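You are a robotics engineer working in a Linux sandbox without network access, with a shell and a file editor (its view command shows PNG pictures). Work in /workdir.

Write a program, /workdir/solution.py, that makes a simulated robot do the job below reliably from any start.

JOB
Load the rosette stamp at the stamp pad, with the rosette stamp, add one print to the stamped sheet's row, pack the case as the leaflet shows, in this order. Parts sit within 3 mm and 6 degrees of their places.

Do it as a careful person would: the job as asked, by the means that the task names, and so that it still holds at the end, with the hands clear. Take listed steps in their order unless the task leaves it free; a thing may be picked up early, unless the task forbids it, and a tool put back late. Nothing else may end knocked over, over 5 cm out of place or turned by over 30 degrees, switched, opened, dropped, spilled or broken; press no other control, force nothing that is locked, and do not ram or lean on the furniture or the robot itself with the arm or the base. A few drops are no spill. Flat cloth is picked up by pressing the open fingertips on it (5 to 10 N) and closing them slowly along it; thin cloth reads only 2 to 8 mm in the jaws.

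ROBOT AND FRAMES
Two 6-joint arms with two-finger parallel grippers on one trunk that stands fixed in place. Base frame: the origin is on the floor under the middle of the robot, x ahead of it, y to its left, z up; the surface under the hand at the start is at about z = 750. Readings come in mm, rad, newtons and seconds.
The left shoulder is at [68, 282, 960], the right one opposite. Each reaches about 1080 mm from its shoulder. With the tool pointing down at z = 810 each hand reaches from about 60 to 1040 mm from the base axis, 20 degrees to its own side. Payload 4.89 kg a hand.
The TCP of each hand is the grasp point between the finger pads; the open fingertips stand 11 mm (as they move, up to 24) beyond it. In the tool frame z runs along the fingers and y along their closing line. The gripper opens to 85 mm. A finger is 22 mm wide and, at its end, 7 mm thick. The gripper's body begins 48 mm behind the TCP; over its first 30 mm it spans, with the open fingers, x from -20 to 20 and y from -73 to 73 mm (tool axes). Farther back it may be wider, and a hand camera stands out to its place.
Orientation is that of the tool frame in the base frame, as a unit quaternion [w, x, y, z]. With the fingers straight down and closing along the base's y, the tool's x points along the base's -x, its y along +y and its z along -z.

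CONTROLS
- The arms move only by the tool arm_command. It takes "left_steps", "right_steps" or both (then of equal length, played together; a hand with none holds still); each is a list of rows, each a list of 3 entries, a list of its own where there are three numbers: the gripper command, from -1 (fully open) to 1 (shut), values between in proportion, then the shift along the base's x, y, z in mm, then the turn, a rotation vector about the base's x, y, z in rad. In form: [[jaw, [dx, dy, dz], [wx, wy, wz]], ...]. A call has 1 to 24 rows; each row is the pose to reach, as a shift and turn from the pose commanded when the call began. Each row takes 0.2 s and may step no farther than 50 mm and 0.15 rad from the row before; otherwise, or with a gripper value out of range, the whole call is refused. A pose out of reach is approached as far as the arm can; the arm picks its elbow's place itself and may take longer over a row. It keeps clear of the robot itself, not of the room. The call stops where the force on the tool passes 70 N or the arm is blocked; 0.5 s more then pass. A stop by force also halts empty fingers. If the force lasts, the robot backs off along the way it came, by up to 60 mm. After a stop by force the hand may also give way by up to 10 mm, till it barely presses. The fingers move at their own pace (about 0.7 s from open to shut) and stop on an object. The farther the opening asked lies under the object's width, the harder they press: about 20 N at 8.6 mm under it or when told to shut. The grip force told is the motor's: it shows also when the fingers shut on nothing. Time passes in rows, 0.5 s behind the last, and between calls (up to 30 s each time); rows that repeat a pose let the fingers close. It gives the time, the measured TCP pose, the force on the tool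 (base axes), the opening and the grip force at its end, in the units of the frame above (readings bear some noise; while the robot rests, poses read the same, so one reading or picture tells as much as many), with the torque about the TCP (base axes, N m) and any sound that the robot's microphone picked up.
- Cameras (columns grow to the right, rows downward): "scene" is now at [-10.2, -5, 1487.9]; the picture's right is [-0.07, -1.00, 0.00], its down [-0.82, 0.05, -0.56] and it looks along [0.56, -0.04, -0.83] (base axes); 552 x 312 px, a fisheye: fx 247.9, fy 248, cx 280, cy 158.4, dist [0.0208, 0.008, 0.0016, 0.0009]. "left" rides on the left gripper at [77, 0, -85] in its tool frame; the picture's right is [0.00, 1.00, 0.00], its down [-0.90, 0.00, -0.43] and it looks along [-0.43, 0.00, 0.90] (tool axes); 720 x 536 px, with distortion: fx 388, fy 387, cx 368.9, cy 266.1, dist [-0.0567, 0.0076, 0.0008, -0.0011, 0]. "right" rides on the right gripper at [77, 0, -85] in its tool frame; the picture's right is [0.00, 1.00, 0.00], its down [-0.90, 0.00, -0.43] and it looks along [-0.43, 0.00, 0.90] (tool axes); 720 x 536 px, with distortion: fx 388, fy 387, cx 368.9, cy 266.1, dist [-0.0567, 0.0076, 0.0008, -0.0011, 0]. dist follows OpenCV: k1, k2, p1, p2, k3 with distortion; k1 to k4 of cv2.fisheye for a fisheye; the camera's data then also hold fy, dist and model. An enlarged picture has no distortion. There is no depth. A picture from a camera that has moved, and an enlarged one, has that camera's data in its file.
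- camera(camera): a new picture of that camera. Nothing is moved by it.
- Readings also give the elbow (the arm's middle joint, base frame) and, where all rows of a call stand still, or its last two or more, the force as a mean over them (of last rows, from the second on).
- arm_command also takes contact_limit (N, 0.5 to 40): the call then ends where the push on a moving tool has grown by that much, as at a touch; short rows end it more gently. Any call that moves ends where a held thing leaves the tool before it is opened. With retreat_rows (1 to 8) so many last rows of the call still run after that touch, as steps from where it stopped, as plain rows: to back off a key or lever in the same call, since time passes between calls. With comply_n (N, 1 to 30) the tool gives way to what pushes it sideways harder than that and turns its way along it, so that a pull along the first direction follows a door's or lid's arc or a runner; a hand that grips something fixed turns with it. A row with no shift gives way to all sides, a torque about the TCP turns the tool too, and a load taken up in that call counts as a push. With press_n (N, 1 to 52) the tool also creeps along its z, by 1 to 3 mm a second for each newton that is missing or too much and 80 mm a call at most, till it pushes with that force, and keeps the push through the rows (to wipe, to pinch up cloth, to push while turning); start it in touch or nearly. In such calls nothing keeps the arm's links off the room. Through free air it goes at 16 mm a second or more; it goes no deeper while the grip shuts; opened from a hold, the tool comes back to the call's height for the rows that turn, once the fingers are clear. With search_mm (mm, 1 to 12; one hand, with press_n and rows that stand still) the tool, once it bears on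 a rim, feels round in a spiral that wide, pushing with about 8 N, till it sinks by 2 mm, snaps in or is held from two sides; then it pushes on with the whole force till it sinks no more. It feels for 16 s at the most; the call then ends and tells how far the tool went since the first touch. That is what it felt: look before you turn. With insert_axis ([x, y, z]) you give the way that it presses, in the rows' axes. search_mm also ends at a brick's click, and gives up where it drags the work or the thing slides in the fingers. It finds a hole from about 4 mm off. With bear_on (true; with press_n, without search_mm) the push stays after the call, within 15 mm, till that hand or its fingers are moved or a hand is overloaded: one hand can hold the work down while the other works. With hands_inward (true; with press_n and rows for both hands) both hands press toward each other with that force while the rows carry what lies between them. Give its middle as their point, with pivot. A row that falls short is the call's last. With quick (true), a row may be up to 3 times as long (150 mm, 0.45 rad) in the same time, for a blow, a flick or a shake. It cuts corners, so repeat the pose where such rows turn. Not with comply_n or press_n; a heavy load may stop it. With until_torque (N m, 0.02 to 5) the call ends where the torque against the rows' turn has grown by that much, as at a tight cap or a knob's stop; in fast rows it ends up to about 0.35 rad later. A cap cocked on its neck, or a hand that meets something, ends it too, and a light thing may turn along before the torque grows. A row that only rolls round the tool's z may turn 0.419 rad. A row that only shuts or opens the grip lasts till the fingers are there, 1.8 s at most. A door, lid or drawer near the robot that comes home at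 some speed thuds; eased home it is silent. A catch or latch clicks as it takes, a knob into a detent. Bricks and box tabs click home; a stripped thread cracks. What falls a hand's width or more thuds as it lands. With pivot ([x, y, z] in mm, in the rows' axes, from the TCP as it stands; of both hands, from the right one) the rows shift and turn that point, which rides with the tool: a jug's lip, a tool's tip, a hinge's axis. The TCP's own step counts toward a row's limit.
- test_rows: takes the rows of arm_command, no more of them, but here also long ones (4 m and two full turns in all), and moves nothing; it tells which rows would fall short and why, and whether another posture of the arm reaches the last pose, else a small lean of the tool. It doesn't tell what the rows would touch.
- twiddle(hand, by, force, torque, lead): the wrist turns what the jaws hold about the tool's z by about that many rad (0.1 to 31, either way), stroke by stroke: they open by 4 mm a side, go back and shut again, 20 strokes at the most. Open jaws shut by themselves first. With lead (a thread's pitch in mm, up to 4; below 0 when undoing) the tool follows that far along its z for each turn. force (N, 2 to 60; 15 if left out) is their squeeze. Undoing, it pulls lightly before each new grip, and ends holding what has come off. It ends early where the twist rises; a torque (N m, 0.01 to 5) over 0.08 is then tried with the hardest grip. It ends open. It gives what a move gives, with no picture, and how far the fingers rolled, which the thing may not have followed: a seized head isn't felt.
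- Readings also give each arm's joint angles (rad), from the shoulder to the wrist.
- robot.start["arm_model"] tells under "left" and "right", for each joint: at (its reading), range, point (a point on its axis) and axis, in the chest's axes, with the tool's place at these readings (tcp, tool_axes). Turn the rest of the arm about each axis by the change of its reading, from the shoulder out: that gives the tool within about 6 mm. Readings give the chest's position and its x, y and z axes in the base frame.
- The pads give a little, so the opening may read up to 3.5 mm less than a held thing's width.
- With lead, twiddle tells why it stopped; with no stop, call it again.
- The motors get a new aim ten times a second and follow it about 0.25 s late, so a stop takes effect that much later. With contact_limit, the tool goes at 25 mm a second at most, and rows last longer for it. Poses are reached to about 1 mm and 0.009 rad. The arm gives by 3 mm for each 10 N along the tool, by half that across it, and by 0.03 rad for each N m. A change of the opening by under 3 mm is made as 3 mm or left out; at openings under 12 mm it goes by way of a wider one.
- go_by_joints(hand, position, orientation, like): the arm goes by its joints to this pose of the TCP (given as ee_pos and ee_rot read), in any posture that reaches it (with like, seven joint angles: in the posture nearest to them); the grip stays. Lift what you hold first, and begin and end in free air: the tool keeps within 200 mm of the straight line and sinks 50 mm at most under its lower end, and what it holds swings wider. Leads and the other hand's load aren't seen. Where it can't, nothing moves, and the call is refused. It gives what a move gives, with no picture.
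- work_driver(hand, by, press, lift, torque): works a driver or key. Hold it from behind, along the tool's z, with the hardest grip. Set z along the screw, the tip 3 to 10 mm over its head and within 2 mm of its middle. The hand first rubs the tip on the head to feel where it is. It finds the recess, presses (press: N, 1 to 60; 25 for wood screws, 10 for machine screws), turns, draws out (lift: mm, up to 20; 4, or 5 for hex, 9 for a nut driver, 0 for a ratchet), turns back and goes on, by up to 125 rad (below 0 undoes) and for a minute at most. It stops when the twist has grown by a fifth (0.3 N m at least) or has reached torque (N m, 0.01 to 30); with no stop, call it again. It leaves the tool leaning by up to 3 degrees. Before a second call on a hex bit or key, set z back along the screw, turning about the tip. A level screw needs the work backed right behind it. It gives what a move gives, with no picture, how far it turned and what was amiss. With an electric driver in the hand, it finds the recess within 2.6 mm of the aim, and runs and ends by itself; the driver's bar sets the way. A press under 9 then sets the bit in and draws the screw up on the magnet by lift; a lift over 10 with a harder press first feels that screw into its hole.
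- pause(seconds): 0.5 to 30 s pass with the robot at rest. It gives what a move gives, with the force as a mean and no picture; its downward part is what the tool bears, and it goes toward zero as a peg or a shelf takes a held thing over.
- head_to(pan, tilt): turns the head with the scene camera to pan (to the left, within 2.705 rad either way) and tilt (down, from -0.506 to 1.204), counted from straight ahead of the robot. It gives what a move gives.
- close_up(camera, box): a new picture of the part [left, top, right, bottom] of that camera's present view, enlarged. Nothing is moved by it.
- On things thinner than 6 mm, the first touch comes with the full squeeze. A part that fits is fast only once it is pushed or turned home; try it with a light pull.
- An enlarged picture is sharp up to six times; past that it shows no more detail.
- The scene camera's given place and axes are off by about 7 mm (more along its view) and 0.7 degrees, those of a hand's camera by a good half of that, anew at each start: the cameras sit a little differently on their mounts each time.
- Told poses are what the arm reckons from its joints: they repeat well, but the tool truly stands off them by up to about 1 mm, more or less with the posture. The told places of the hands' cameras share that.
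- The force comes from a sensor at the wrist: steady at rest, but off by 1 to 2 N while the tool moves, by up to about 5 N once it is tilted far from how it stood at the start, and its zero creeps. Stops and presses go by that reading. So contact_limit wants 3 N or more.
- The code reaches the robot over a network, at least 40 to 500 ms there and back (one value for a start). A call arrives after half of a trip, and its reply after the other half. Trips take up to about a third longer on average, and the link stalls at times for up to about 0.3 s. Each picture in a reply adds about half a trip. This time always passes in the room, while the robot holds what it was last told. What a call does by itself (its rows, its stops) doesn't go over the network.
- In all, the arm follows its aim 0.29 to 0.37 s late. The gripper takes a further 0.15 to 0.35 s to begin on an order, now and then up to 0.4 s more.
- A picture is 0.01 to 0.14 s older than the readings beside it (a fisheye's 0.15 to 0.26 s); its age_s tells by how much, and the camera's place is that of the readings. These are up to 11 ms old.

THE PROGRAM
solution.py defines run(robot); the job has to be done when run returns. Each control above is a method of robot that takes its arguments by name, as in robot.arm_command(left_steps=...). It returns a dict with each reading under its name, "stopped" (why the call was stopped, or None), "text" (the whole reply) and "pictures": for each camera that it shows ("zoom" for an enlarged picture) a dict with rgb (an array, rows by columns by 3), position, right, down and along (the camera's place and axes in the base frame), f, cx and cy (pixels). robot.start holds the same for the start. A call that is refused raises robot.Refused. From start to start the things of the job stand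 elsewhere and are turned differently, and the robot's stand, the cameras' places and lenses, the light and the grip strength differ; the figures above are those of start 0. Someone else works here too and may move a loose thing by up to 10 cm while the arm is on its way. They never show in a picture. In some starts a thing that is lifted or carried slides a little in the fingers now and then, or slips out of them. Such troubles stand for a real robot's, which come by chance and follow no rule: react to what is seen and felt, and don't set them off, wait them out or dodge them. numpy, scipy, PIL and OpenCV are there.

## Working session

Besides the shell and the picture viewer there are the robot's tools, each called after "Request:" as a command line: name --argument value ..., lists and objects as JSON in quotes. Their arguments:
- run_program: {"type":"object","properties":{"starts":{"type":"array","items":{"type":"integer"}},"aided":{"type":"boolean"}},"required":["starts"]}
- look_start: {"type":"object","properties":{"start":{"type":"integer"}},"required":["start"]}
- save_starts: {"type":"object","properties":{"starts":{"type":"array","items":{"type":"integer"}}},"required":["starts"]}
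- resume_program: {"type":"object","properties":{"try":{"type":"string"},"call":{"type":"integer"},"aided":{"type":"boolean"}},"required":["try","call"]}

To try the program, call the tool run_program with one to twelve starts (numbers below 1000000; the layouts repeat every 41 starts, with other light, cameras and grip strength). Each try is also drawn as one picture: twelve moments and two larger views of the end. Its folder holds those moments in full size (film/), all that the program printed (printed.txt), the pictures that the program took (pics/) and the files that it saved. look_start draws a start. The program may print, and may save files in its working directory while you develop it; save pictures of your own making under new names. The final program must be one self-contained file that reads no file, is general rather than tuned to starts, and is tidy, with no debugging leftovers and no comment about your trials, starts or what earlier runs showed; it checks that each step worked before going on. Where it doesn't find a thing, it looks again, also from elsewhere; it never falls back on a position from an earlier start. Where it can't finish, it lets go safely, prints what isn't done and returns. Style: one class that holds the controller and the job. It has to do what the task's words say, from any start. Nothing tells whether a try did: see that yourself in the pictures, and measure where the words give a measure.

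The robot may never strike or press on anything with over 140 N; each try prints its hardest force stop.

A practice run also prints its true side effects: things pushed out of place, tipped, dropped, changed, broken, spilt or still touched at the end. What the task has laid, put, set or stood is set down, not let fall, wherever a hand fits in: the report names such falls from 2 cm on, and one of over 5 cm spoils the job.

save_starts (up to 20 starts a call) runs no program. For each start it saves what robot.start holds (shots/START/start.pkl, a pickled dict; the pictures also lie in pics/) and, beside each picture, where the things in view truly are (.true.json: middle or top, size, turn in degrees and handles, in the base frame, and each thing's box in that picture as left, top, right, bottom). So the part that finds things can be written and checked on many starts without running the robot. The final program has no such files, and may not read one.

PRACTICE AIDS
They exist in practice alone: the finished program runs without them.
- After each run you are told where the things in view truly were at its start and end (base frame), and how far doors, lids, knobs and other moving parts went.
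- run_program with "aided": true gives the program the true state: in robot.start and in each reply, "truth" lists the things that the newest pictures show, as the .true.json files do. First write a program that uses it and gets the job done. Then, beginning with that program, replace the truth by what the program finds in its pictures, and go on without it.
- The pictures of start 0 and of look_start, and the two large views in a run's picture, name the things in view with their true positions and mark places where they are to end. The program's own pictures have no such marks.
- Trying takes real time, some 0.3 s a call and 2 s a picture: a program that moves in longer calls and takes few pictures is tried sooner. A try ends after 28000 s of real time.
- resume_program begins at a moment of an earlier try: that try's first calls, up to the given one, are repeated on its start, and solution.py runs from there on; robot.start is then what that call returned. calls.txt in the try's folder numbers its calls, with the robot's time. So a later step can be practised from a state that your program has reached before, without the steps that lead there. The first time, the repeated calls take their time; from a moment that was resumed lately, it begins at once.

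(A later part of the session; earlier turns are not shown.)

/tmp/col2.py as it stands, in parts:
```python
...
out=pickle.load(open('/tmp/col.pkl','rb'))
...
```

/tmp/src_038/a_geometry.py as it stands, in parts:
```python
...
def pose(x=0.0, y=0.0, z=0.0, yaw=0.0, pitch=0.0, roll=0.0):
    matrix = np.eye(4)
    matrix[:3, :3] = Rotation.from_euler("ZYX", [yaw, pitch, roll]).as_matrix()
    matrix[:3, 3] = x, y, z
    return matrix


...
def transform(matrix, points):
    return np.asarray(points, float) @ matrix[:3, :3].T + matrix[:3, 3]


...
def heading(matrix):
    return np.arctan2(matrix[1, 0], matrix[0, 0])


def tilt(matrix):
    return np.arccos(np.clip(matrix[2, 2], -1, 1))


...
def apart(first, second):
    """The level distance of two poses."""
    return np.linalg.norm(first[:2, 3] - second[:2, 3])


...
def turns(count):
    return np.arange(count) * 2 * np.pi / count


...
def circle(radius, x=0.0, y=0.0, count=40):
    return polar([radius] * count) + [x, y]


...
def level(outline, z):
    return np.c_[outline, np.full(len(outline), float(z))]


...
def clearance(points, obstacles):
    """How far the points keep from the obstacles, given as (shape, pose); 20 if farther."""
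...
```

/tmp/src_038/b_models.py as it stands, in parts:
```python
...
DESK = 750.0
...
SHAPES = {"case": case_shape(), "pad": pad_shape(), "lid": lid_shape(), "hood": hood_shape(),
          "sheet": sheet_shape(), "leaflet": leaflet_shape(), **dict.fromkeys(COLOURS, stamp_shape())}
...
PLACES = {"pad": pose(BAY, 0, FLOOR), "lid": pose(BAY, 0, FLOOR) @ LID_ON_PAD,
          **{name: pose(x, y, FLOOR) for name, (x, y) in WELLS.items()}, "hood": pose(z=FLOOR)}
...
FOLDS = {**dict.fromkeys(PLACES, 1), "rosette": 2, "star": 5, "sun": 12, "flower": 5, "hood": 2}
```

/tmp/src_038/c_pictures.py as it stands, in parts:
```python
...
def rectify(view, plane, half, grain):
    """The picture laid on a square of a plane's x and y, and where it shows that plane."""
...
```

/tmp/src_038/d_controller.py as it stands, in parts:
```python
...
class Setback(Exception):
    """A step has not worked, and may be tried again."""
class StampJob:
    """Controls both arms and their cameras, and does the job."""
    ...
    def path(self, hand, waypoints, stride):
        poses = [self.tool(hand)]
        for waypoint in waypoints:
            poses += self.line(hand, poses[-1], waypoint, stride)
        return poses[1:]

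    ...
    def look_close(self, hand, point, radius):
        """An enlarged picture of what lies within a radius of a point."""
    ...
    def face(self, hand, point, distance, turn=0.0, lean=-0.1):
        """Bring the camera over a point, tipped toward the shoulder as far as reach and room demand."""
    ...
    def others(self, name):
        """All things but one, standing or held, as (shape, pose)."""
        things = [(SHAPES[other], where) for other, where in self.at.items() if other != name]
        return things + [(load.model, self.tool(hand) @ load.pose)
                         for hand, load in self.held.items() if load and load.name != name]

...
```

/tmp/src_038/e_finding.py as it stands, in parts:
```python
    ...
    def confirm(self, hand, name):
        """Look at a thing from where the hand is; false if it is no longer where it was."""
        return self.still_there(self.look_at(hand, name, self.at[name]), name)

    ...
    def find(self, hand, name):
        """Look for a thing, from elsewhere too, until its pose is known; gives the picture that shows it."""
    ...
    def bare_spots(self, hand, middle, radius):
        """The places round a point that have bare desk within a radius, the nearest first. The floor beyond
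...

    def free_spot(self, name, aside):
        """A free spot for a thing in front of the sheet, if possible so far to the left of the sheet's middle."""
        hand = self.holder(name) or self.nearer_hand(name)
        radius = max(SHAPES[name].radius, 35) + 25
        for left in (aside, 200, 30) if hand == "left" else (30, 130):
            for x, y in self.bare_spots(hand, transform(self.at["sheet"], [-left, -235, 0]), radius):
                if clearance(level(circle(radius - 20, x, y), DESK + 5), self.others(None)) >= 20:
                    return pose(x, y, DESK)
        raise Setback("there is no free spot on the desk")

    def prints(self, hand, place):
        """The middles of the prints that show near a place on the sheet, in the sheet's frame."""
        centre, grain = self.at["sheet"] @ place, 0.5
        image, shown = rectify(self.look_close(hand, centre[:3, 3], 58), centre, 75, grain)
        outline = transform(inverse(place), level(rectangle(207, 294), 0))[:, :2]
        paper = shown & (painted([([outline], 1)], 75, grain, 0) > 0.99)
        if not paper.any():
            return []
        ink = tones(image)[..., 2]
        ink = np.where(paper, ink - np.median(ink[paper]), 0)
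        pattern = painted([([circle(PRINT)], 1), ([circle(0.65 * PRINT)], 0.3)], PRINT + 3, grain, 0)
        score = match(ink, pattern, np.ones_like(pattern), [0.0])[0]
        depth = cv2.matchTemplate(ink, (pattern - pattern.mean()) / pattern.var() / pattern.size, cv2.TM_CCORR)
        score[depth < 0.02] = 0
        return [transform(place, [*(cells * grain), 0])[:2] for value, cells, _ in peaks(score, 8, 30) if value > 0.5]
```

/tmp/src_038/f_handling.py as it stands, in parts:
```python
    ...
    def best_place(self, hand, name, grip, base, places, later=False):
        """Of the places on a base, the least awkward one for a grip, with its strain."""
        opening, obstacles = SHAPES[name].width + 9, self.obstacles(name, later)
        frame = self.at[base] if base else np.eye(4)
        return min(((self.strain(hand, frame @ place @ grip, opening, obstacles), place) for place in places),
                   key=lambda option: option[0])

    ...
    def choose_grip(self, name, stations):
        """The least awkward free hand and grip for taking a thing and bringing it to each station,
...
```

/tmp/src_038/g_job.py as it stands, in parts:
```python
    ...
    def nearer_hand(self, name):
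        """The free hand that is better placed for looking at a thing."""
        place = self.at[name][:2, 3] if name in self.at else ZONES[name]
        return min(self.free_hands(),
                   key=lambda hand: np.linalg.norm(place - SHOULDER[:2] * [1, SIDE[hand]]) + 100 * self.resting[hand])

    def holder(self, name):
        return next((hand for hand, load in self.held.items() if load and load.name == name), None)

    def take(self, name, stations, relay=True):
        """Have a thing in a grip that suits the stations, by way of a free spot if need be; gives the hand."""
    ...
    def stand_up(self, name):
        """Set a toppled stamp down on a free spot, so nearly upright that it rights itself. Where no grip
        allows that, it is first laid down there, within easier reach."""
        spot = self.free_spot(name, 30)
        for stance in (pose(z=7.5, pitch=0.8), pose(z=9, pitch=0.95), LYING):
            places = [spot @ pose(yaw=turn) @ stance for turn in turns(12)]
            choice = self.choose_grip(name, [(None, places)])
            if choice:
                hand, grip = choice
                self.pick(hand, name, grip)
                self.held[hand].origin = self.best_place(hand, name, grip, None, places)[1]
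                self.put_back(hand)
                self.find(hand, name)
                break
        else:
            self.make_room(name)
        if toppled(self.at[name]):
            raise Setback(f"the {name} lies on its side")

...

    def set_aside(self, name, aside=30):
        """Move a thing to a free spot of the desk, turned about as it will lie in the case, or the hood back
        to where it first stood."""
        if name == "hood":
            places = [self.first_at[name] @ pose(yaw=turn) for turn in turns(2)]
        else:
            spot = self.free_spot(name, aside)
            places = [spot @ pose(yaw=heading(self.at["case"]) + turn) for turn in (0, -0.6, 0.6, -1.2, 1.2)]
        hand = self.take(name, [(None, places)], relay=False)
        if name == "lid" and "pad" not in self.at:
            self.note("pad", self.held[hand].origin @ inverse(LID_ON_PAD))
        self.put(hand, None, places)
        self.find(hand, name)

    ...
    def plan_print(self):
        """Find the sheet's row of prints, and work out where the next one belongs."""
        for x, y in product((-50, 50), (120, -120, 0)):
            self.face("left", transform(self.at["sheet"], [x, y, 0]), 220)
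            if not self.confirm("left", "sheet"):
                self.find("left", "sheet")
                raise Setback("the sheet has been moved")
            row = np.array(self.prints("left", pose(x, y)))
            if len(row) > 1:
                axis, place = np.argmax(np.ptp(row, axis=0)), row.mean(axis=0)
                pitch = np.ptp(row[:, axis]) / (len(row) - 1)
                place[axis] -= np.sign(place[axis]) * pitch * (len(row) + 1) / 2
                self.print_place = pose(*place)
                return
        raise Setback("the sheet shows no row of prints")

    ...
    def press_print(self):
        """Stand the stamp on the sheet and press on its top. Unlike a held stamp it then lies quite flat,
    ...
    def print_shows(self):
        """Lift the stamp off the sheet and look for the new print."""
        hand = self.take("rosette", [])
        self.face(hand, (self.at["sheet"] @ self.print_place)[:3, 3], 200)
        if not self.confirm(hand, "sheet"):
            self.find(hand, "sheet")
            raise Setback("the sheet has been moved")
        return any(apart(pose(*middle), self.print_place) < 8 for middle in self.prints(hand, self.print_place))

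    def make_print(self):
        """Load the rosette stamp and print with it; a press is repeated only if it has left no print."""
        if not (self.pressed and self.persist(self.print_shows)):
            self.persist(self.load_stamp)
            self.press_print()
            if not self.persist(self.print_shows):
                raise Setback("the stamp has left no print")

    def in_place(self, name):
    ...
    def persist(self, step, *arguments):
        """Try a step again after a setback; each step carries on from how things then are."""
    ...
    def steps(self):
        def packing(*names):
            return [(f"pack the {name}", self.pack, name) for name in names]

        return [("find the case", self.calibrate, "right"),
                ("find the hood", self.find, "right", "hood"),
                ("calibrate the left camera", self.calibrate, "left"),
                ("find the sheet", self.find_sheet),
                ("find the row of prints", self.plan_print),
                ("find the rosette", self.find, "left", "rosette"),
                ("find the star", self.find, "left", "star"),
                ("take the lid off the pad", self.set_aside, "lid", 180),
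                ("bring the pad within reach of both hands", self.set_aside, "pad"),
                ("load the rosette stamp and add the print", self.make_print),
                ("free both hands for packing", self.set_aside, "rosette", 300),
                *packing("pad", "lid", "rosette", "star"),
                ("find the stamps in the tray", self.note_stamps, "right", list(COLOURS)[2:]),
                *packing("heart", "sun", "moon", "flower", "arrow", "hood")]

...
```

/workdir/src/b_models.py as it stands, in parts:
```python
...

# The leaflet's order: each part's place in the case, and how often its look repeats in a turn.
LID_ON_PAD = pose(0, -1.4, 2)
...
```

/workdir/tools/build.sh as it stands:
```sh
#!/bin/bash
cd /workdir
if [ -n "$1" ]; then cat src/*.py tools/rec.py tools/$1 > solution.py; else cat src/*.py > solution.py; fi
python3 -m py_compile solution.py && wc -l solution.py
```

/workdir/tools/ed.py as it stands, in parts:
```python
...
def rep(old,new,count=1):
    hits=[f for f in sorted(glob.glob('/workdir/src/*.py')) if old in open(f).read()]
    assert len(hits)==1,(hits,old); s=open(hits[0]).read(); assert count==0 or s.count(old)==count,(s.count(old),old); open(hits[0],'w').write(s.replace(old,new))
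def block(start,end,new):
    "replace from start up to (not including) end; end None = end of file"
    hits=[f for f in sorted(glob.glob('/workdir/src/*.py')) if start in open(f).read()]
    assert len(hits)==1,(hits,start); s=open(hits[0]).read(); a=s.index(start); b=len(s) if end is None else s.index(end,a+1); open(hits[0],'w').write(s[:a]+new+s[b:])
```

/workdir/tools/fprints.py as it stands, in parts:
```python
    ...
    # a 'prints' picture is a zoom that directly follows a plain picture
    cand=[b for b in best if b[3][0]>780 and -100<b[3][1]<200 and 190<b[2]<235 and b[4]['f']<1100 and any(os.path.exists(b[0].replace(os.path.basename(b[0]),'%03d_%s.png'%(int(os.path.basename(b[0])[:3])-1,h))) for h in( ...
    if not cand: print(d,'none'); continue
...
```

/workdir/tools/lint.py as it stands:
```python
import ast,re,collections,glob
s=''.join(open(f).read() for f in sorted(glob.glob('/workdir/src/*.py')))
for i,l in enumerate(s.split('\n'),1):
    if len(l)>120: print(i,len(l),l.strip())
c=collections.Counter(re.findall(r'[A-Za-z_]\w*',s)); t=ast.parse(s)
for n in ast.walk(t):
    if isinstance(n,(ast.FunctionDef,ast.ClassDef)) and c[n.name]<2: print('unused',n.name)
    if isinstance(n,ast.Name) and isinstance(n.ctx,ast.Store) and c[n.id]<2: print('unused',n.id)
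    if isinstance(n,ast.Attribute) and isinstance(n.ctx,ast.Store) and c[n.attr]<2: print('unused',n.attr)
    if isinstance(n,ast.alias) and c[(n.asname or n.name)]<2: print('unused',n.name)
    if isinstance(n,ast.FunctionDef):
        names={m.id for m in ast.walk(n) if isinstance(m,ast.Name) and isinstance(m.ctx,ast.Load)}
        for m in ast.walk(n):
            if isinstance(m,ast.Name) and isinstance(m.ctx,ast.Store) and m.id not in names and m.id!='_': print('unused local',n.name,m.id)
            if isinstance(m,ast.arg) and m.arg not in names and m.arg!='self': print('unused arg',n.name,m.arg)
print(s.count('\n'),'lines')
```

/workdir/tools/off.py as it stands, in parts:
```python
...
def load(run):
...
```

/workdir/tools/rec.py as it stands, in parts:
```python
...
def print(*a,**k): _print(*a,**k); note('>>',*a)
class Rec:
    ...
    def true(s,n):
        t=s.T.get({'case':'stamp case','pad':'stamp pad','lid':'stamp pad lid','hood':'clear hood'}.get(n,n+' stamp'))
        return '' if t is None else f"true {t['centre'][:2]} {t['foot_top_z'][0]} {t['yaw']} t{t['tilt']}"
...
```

View /tmp/m.png

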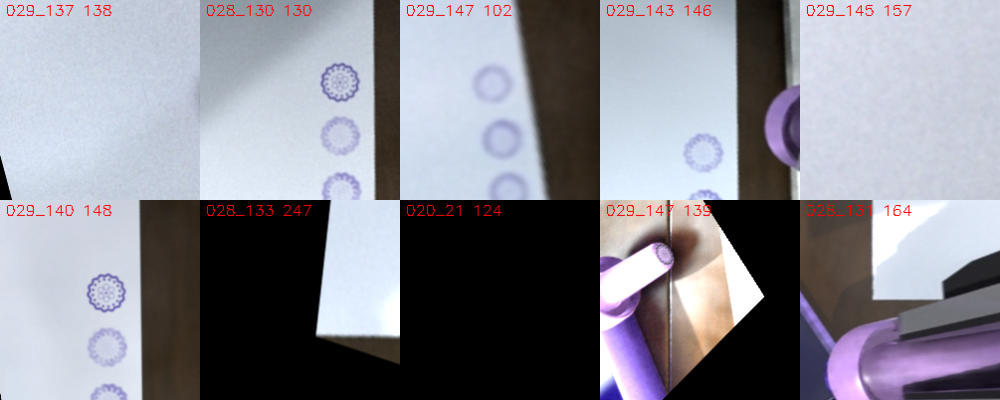

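```bash
cd /workdir/tools && cat > /tmp/e.py <<'EOF'
from ed import *
rep('''# The leaflet's order:''','''# Where things are set aside, in the sheet's frame. Both hands reach the middle. The rosette, which
# can roll, is kept far from the desk's edges.
MIDDLE, FRONT_LEFT, BESIDE_SHEET = (-30, -235), (-180, -235), (-240, 0)

# The leaflet's order:''')
block('''    def free_spot(self, name, aside):''','''        raise Setback("there is no free spot on the desk")''','''    def free_spot(self, name, wish):
        """A free spot of the desk for a thing, if possible near a point given in the sheet's frame."""
        hand = self.holder(name) or self.nearer_hand(name)
        radius = max(SHAPES[name].radius, 35) + 25
        for point in (wish, FRONT_LEFT, MIDDLE):
            for x, y in self.bare_spots(hand, transform(self.at["sheet"], [*point, 0]), radius):
                if clearance(level(circle(radius - 20, x, y), DESK + 5), self.others(None)) >= 20:
                    return pose(x, y, DESK)
''')
rep('spot = self.free_spot(name, 30)','spot = self.free_spot(name, MIDDLE)')
rep('def set_aside(self, name, aside=30):','def set_aside(self, name, wish=MIDDLE):')
rep('''            spot = self.free_spot(name, aside)
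            places = [spot @ pose(yaw=heading(self.at["case"]) + turn) for turn in (0, -0.6, 0.6, -1.2, 1.2)]
''','''            spot = self.free_spot(name, wish) @ pose(yaw=heading(self.at["case"]))
            places = [spot @ pose(yaw=turn + off) for turn in turns(FOLDS[name]) for off in (0, -0.6, 0.6, -1.2, 1.2)]
''')
rep('''        """Lift the stamp off the sheet and look for the new print."""
        hand = self.take("rosette", [])
        self.face(hand, (self.at["sheet"] @ self.print_place)[:3, 3], 200)
        if not self.confirm(hand, "sheet"):
            self.find(hand, "sheet")
            raise Setback("the sheet has been moved")
        return any(apart(pose(*middle), self.print_place) < 8 for middle in self.prints(hand, self.print_place))
''','''        return any(apart(pose(*middle), self.print_place) < 8 for middle in self.prints(self.print_place))
''')
rep('''        if not (self.pressed and self.persist(self.print_shows)):
            self.persist(self.load_stamp)
            self.press_print()
            if not self.persist(self.print_shows):
                raise Setback("the stamp has left no print")
''','''        if not self.pressed:
            self.persist(self.load_stamp)
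            self.press_print()
        self.persist(self.set_aside, "rosette", BESIDE_SHEET)
        if not self.persist(self.print_shows):
            self.pressed = False
            raise Setback("the stamp has left no print")
''')
rep('''            self.face("left", transform(self.at["sheet"], [x, y, 0]), 220)
            if not self.confirm("left", "sheet"):
                self.find("left", "sheet")
                raise Setback("the sheet has been moved")
            row = np.array(self.prints("left", pose(x, y)))
''','''            row = np.array(self.prints(pose(x, y)))
''')
rep('''    def prints(self, hand, place):
        """The middles of the prints that show near a place on the sheet, in the sheet's frame."""
        centre, grain = self.at["sheet"] @ place, 0.5
        image, shown = rectify(self.look_close(hand, centre[:3, 3], 58), centre, 75, grain)
''','''    def prints(self, place):
        """The middles of the prints that show near a place on the sheet, in the sheet's frame."""
        self.face("left", (self.at["sheet"] @ place)[:3, 3], 220)
        if not self.confirm("left", "sheet"):
            self.find("left", "sheet")
            raise Setback("the sheet has been moved")
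        centre, grain = self.at["sheet"] @ place, 0.5
        image, shown = rectify(self.look_close("left", centre[:3, 3], 58), centre, 75, grain)
''')
rep('self.set_aside, "lid", 180),','self.set_aside, "lid", FRONT_LEFT),')
rep('''                ("free both hands for packing", self.set_aside, "rosette", 300),
''','')
EOF
cat ed.py; PYTHONPATH=. python3 /tmp/e.py; cd ..; python3 tools/lint.py; grep -n -A12 "def free_spot" src/e_finding.py; grep -n -B3 -A16 "def print_shows" src/g_job.py; grep -n -E "prints|free_spot|print_shows" tools/rec.py
```

```text
import glob
def rep(old,new,count=1):
    hits=[f for f in sorted(glob.glob('/workdir/src/*.py')) if old in open(f).read()]
    assert len(hits)==1,(hits,old); s=open(hits[0]).read(); assert count==0 or s.count(old)==count,(s.count(old),old); open(hits[0],'w').write(s.replace(old,new))
def block(start,end,new):
    "replace from start up to (not including) end; end None = end of file"
    hits=[f for f in sorted(glob.glob('/workdir/src/*.py')) if start in open(f).read()]
    assert len(hits)==1,(hits,start); s=open(hits[0]).read(); a=s.index(start); b=len(s) if end is None else s.index(end,a+1); open(hits[0],'w').write(s[:a]+new+s[b:])
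unused __init__
1481 lines
207:    def free_spot(self, name, wish):
208-        """A free spot of the desk for a thing, if possible near a point given in the sheet's frame."""
209-        hand = self.holder(name) or self.nearer_hand(name)
210-        radius = max(SHAPES[name].radius, 35) + 25
211-        for point in (wish, FRONT_LEFT, MIDDLE):
212-            for x, y in self.bare_spots(hand, transform(self.at["sheet"], [*point, 0]), radius):
213-                if clearance(level(circle(radius - 20, x, y), DESK + 5), self.others(None)) >= 20:
214-                    return pose(x, y, DESK)
215-        raise Setback("there is no free spot on the desk")
216-
217-    def prints(self, place):
218-        """The middles of the prints that show near a place on the sheet, in the sheet's frame."""
219-        self.face("left", (self.at["sheet"] @ place)[:3, 3], 220)
116-        self.pressed = True
117-        self.press(hand, top)
118-
119:    def print_shows(self):
120-        return any(apart(pose(*middle), self.print_place) < 8 for middle in self.prints(self.print_place))
121-
122-    def make_print(self):
123-        """Load the rosette stamp and print with it; a press is repeated only if it has left no print."""
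124-        if not self.pressed:
125-            self.persist(self.load_stamp)
126-            self.press_print()
127-        self.persist(self.set_aside, "rosette", BESIDE_SHEET)
128-        if not self.persist(self.print_shows):
129-            self.pressed = False
130-            raise Setback("the stamp has left no print")
131-
132-    def in_place(self, name):
133-        error = inverse(self.at["case"] @ PLACES[name]) @ self.at[name]
134-        room_for_lid = name != "pad" or abs(error[1, 3]) < 1.3
135-        return (room_for_lid and np.linalg.norm(error[:2, 3]) < 2.2 and abs(error[2, 3]) < 3.0
57:    hook('prints',lambda r,h,p:say('prints',fmt(r)))
58:    hook('free_spot',lambda r,*a:say('spot',fmt(r)))
```

```bash
cd /workdir && tools/build.sh && python3 - <<'EOF'
import json,glob
print(json.dumps(json.load(open('shots/0/pics/000_scene.true.json')) if glob.glob('shots/0/pics/000_scene.true.json') else glob.glob('shots/0/**',recursive=True))[:700])
EOF
```

```text
1481 solution.py
{"time_s": 0.0, "things": [{"name": "rosette stamp", "centre": [869.0, 141.0, 763.0], "size": [27.0, 27.0, 27.0], "yaw": -109.0, "tilt": 0, "foot_top_z": [750.0, 777.0]}, {"name": "stamp pad", "centre": [818.0, 233.0, 757.0], "size": [86.0, 60.0, 14.0], "yaw": -59.0, "tilt": 0, "foot_top_z": [750.0, 764.0]}, {"name": "stamped sheet", "centre": [772.0, 9.0, 750.0], "corners": [[920.0, -96.0, 750.0], [921.0, 114.0, 750.0], [624.0, 115.0, 750.0], [623.0, -95.0, 750.0]], "top_z": 750.0, "own_corners": [[624.0, 115.0, 750.0], [623.0, -95.0, 750.0], [920.0, -96.0, 750.0], [921.0, 114.0, 750.0]], "lies_open": 1.0, "box": [240, 83, 292, 132]}, {"name": "stamp case", "centre": [561.0, -235.0, 756.0],
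```

```bash
cd /workdir && cat > /tmp/h.py <<'EOF'
import sys,glob,json,pickle,numpy as np
sys.path.insert(0,'/workdir'); from solution import *
NM={'stamped sheet':'sheet','stamp case':'case','clear hood':'hood','star stamp':'star'}
rng=np.random.default_rng(0); bad=0
for s in range(41):
    st=pickle.load(open(f'shots/{s}/start.pkl','rb')); j=StampJob(Record(start=st)); j.resting['right']=True
    for f in glob.glob(f'shots/{s}/pics/*.true.json'):
        for t in json.load(open(f))['things']:
            if t['name'] in NM: j.at[NM[t['name']]]=pose(*t['centre'][:2],750,np.radians(t.get('yaw',-90)))
    sh=j.at['sheet']; j.at['leaflet']=sh@pose(60,195); pp=sh@pose(-14,133.5); out=[]
    for k in range(3):
        j.at['pad']=sh@pose(*MIDDLE); j.at['lid']=sh@pose(*FRONT_LEFT)
        j.at['rosette']=pp@pose(yaw=rng.random()*6.3); spot=sh@pose(*BESIDE_SHEET)
        while 'star' in j.at and apart(spot,j.at['star'])<75: spot=pose(y=8)@spot
        spot=pose(*spot[:3,3],heading(j.at['case']))
        pl=[spot@pose(yaw=t+o) for t in turns(2) for o in(0,-.6,.6,-1.2,1.2)]
        c=j.choose_grip('rosette',[(None,pl)])
        if not c: out.append('NO1'); continue
        j.at['rosette']=j.best_place(c[0],'rosette',c[1],None,pl)[1]; l1=np.pi-tilt(c[1])
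        for n in('pad','lid'): j.at[n]=j.at['case']@PLACES[n]
        c=j.choose_grip('rosette',[('case',[PLACES['rosette']@pose(yaw=t) for t in turns(2)])])
        out.append(f'{l1:.2f}/{np.pi-tilt(c[1]):.2f}{c[0][0]}' if c else 'relay')
    print(s,*out,end=' | ' if s%3!=2 else '\n')
EOF
time python3 /tmp/h.py
```

```text
0 0.25/0.00l 0.25/0.00l 0.25/0.00l | 1 0.25/0.00l 0.25/0.00l 0.25/0.00l | 2 0.00/0.00l 0.00/0.00l 0.00/0.00l
3 0.50/0.25l 0.50/0.25l 0.50/0.25l | 4 0.00/0.00l 0.00/0.00l 0.00/0.00l | 5 0.00/0.00l 0.00/0.00l 0.00/0.00l
6 0.00/0.00l 0.00/0.00l 0.00/0.00l | 7 0.25/0.25l 0.25/0.25l 0.25/0.25l | 8 0.50/0.25l 0.50/0.25l 0.50/0.25l
9 0.50/0.25l 0.50/0.25l 0.50/0.25l | 10 0.25/0.00l 0.25/0.00l 0.25/0.00l | 11 0.50/0.00l 0.50/0.00l 0.50/0.00l
12 0.00/0.00l 0.00/0.00l 0.00/0.00l | 13 0.00/0.00l 0.00/0.00l 0.00/0.00l | 14 0.00/0.00l 0.00/0.00l 0.00/0.00l
15 0.25/0.25l 0.25/0.25l 0.25/0.25l | 16 0.25/0.00l 0.25/0.00l 0.25/0.00l | 17 0.25/0.00l 0.25/0.00l 0.25/0.00l
18 0.25/0.00l 0.25/0.00l 0.25/0.00l | 19 0.00/0.00l 0.00/0.00l 0.00/0.00l | 20 0.25/0.25l 0.50/0.25l 0.50/0.25l
21 0.25/0.00l 0.25/0.00l 0.25/0.00l | 22 0.25/0.00l 0.25/0.00l 0.25/0.00l | 23 0.25/0.00l 0.25/0.00l 0.25/0.00l
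24 0.50/0.00l 0.50/0.00l 0.50/0.00l | 25 0.25/0.00l 0.25/0.00l 0.25/0.00l | 26 0.50/0.25l 0.50/0.25l 0.50/0.25l
27 0.25/0.25l 0.25/0.25l 0.25/0.25l | 28 0.00/0.00l 0.00/0.00l 0.00/0.00l | 29 0.25/0.25r 0.25/0.50l 0.25/0.50l
30 0.50/0.25l 0.25/0.25l 0.50/0.25l | 31 0.00/0.00l 0.00/0.00l 0.00/0.00l | 32 0.25/0.00l 0.25/0.00l 0.25/0.00l
33 0.25/0.00l 0.25/0.00l 0.25/0.00l | 34 0.00/0.00l 0.00/0.00l 0.00/0.00l | 35 0.00/0.00l 0.00/0.00l 0.00/0.00l
36 0.00/0.00l 0.00/0.00l 0.00/0.00l | 37 0.00/0.00l 0.00/0.00l 0.00/0.00l | 38 0.00/0.00l 0.00/0.00l 0.00/0.00l
39 0.50/0.00l 0.50/0.00l 0.50/0.00l | 40 0.00/0.00l 0.00/0.00l 0.00/0.00l | 
real	0m20.539s
user	0m20.481s
sys	0m0.147s
```

```bash
cd /workdir; python3 tools/fprints.py '038*' >/dev/null; cp /tmp/m.png /tmp/p.png; python3 - <<'EOF'
import glob,json,numpy as np,os,cv2
T={1026:(835,108),1031:(781,-146),1033:(884,-210)}; rows=[]
for s,(x,y) in T.items():
    ims=[]
    for f in sorted(glob.glob(f'runs/038_start{s}/pics/*_zoom.json')):
        c=json.load(open(f)); p=np.array(c['position']); r,dn,a=(np.array(c[k]) for k in('right','down','along'))
        ray=a+r*(360-c['cx'])/c['f']+dn*(268-c['cy'])/c['f']; q=p+ray*(765-p[2])/ray[2]
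        if np.hypot(q[0]-x,q[1]-y)<(25 if s!=1026 else 60) and c['f']>1000:
            im=cv2.resize(cv2.imread(f[:-5]+'.png'),(180,134)); im=np.clip(im*1.5,0,255).astype('u1'); cv2.putText(im,f'{os.path.basename(f)[:3]} {q[0]:.0f},{q[1]:.0f}',(3,12),0,.4,(0,255,255),1); ims.append(im)
    ims=(ims+[0*ims[0]]*7)[:7]; rows.append(np.hstack(ims))
a=cv2.imread('/tmp/p.png'); cv2.imwrite('/tmp/m.png',np.vstack([a[:,:1260]]+rows))
EOF
```

```text
(no output)
```

View /tmp/m.png

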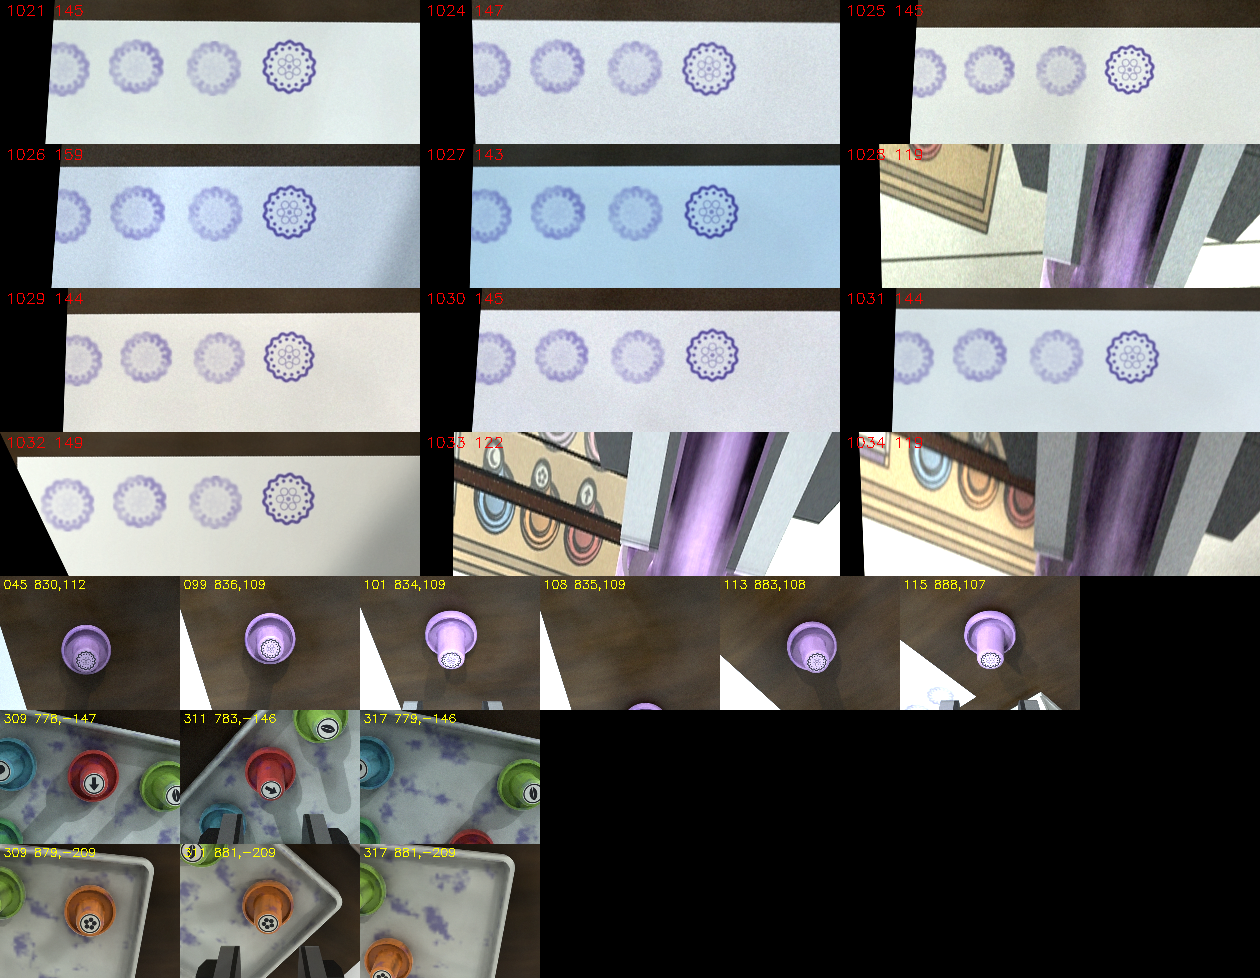

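```bash
cd /workdir && sed -i "s/190<b\[2\]<235 and b\[4\]\['f'\]<1100/190<b[2]<300 and 650<b[4]['f']<1100 and b[4]['position'][2]>880/" tools/fprints.py && python3 tools/fprints.py '038_start10[23][348]' && python3 tools/lint.py && tools/build.sh && rm -rf /tmp/src_039 && cp -r src /tmp/src_039
```

```text
038_start1024 ['040', '147']
038_start1028 ['040', '146']
038_start1033 ['042', '153']
038_start1034 ['040', '146']
unused __init__
1481 lines
1481 solution.py
```

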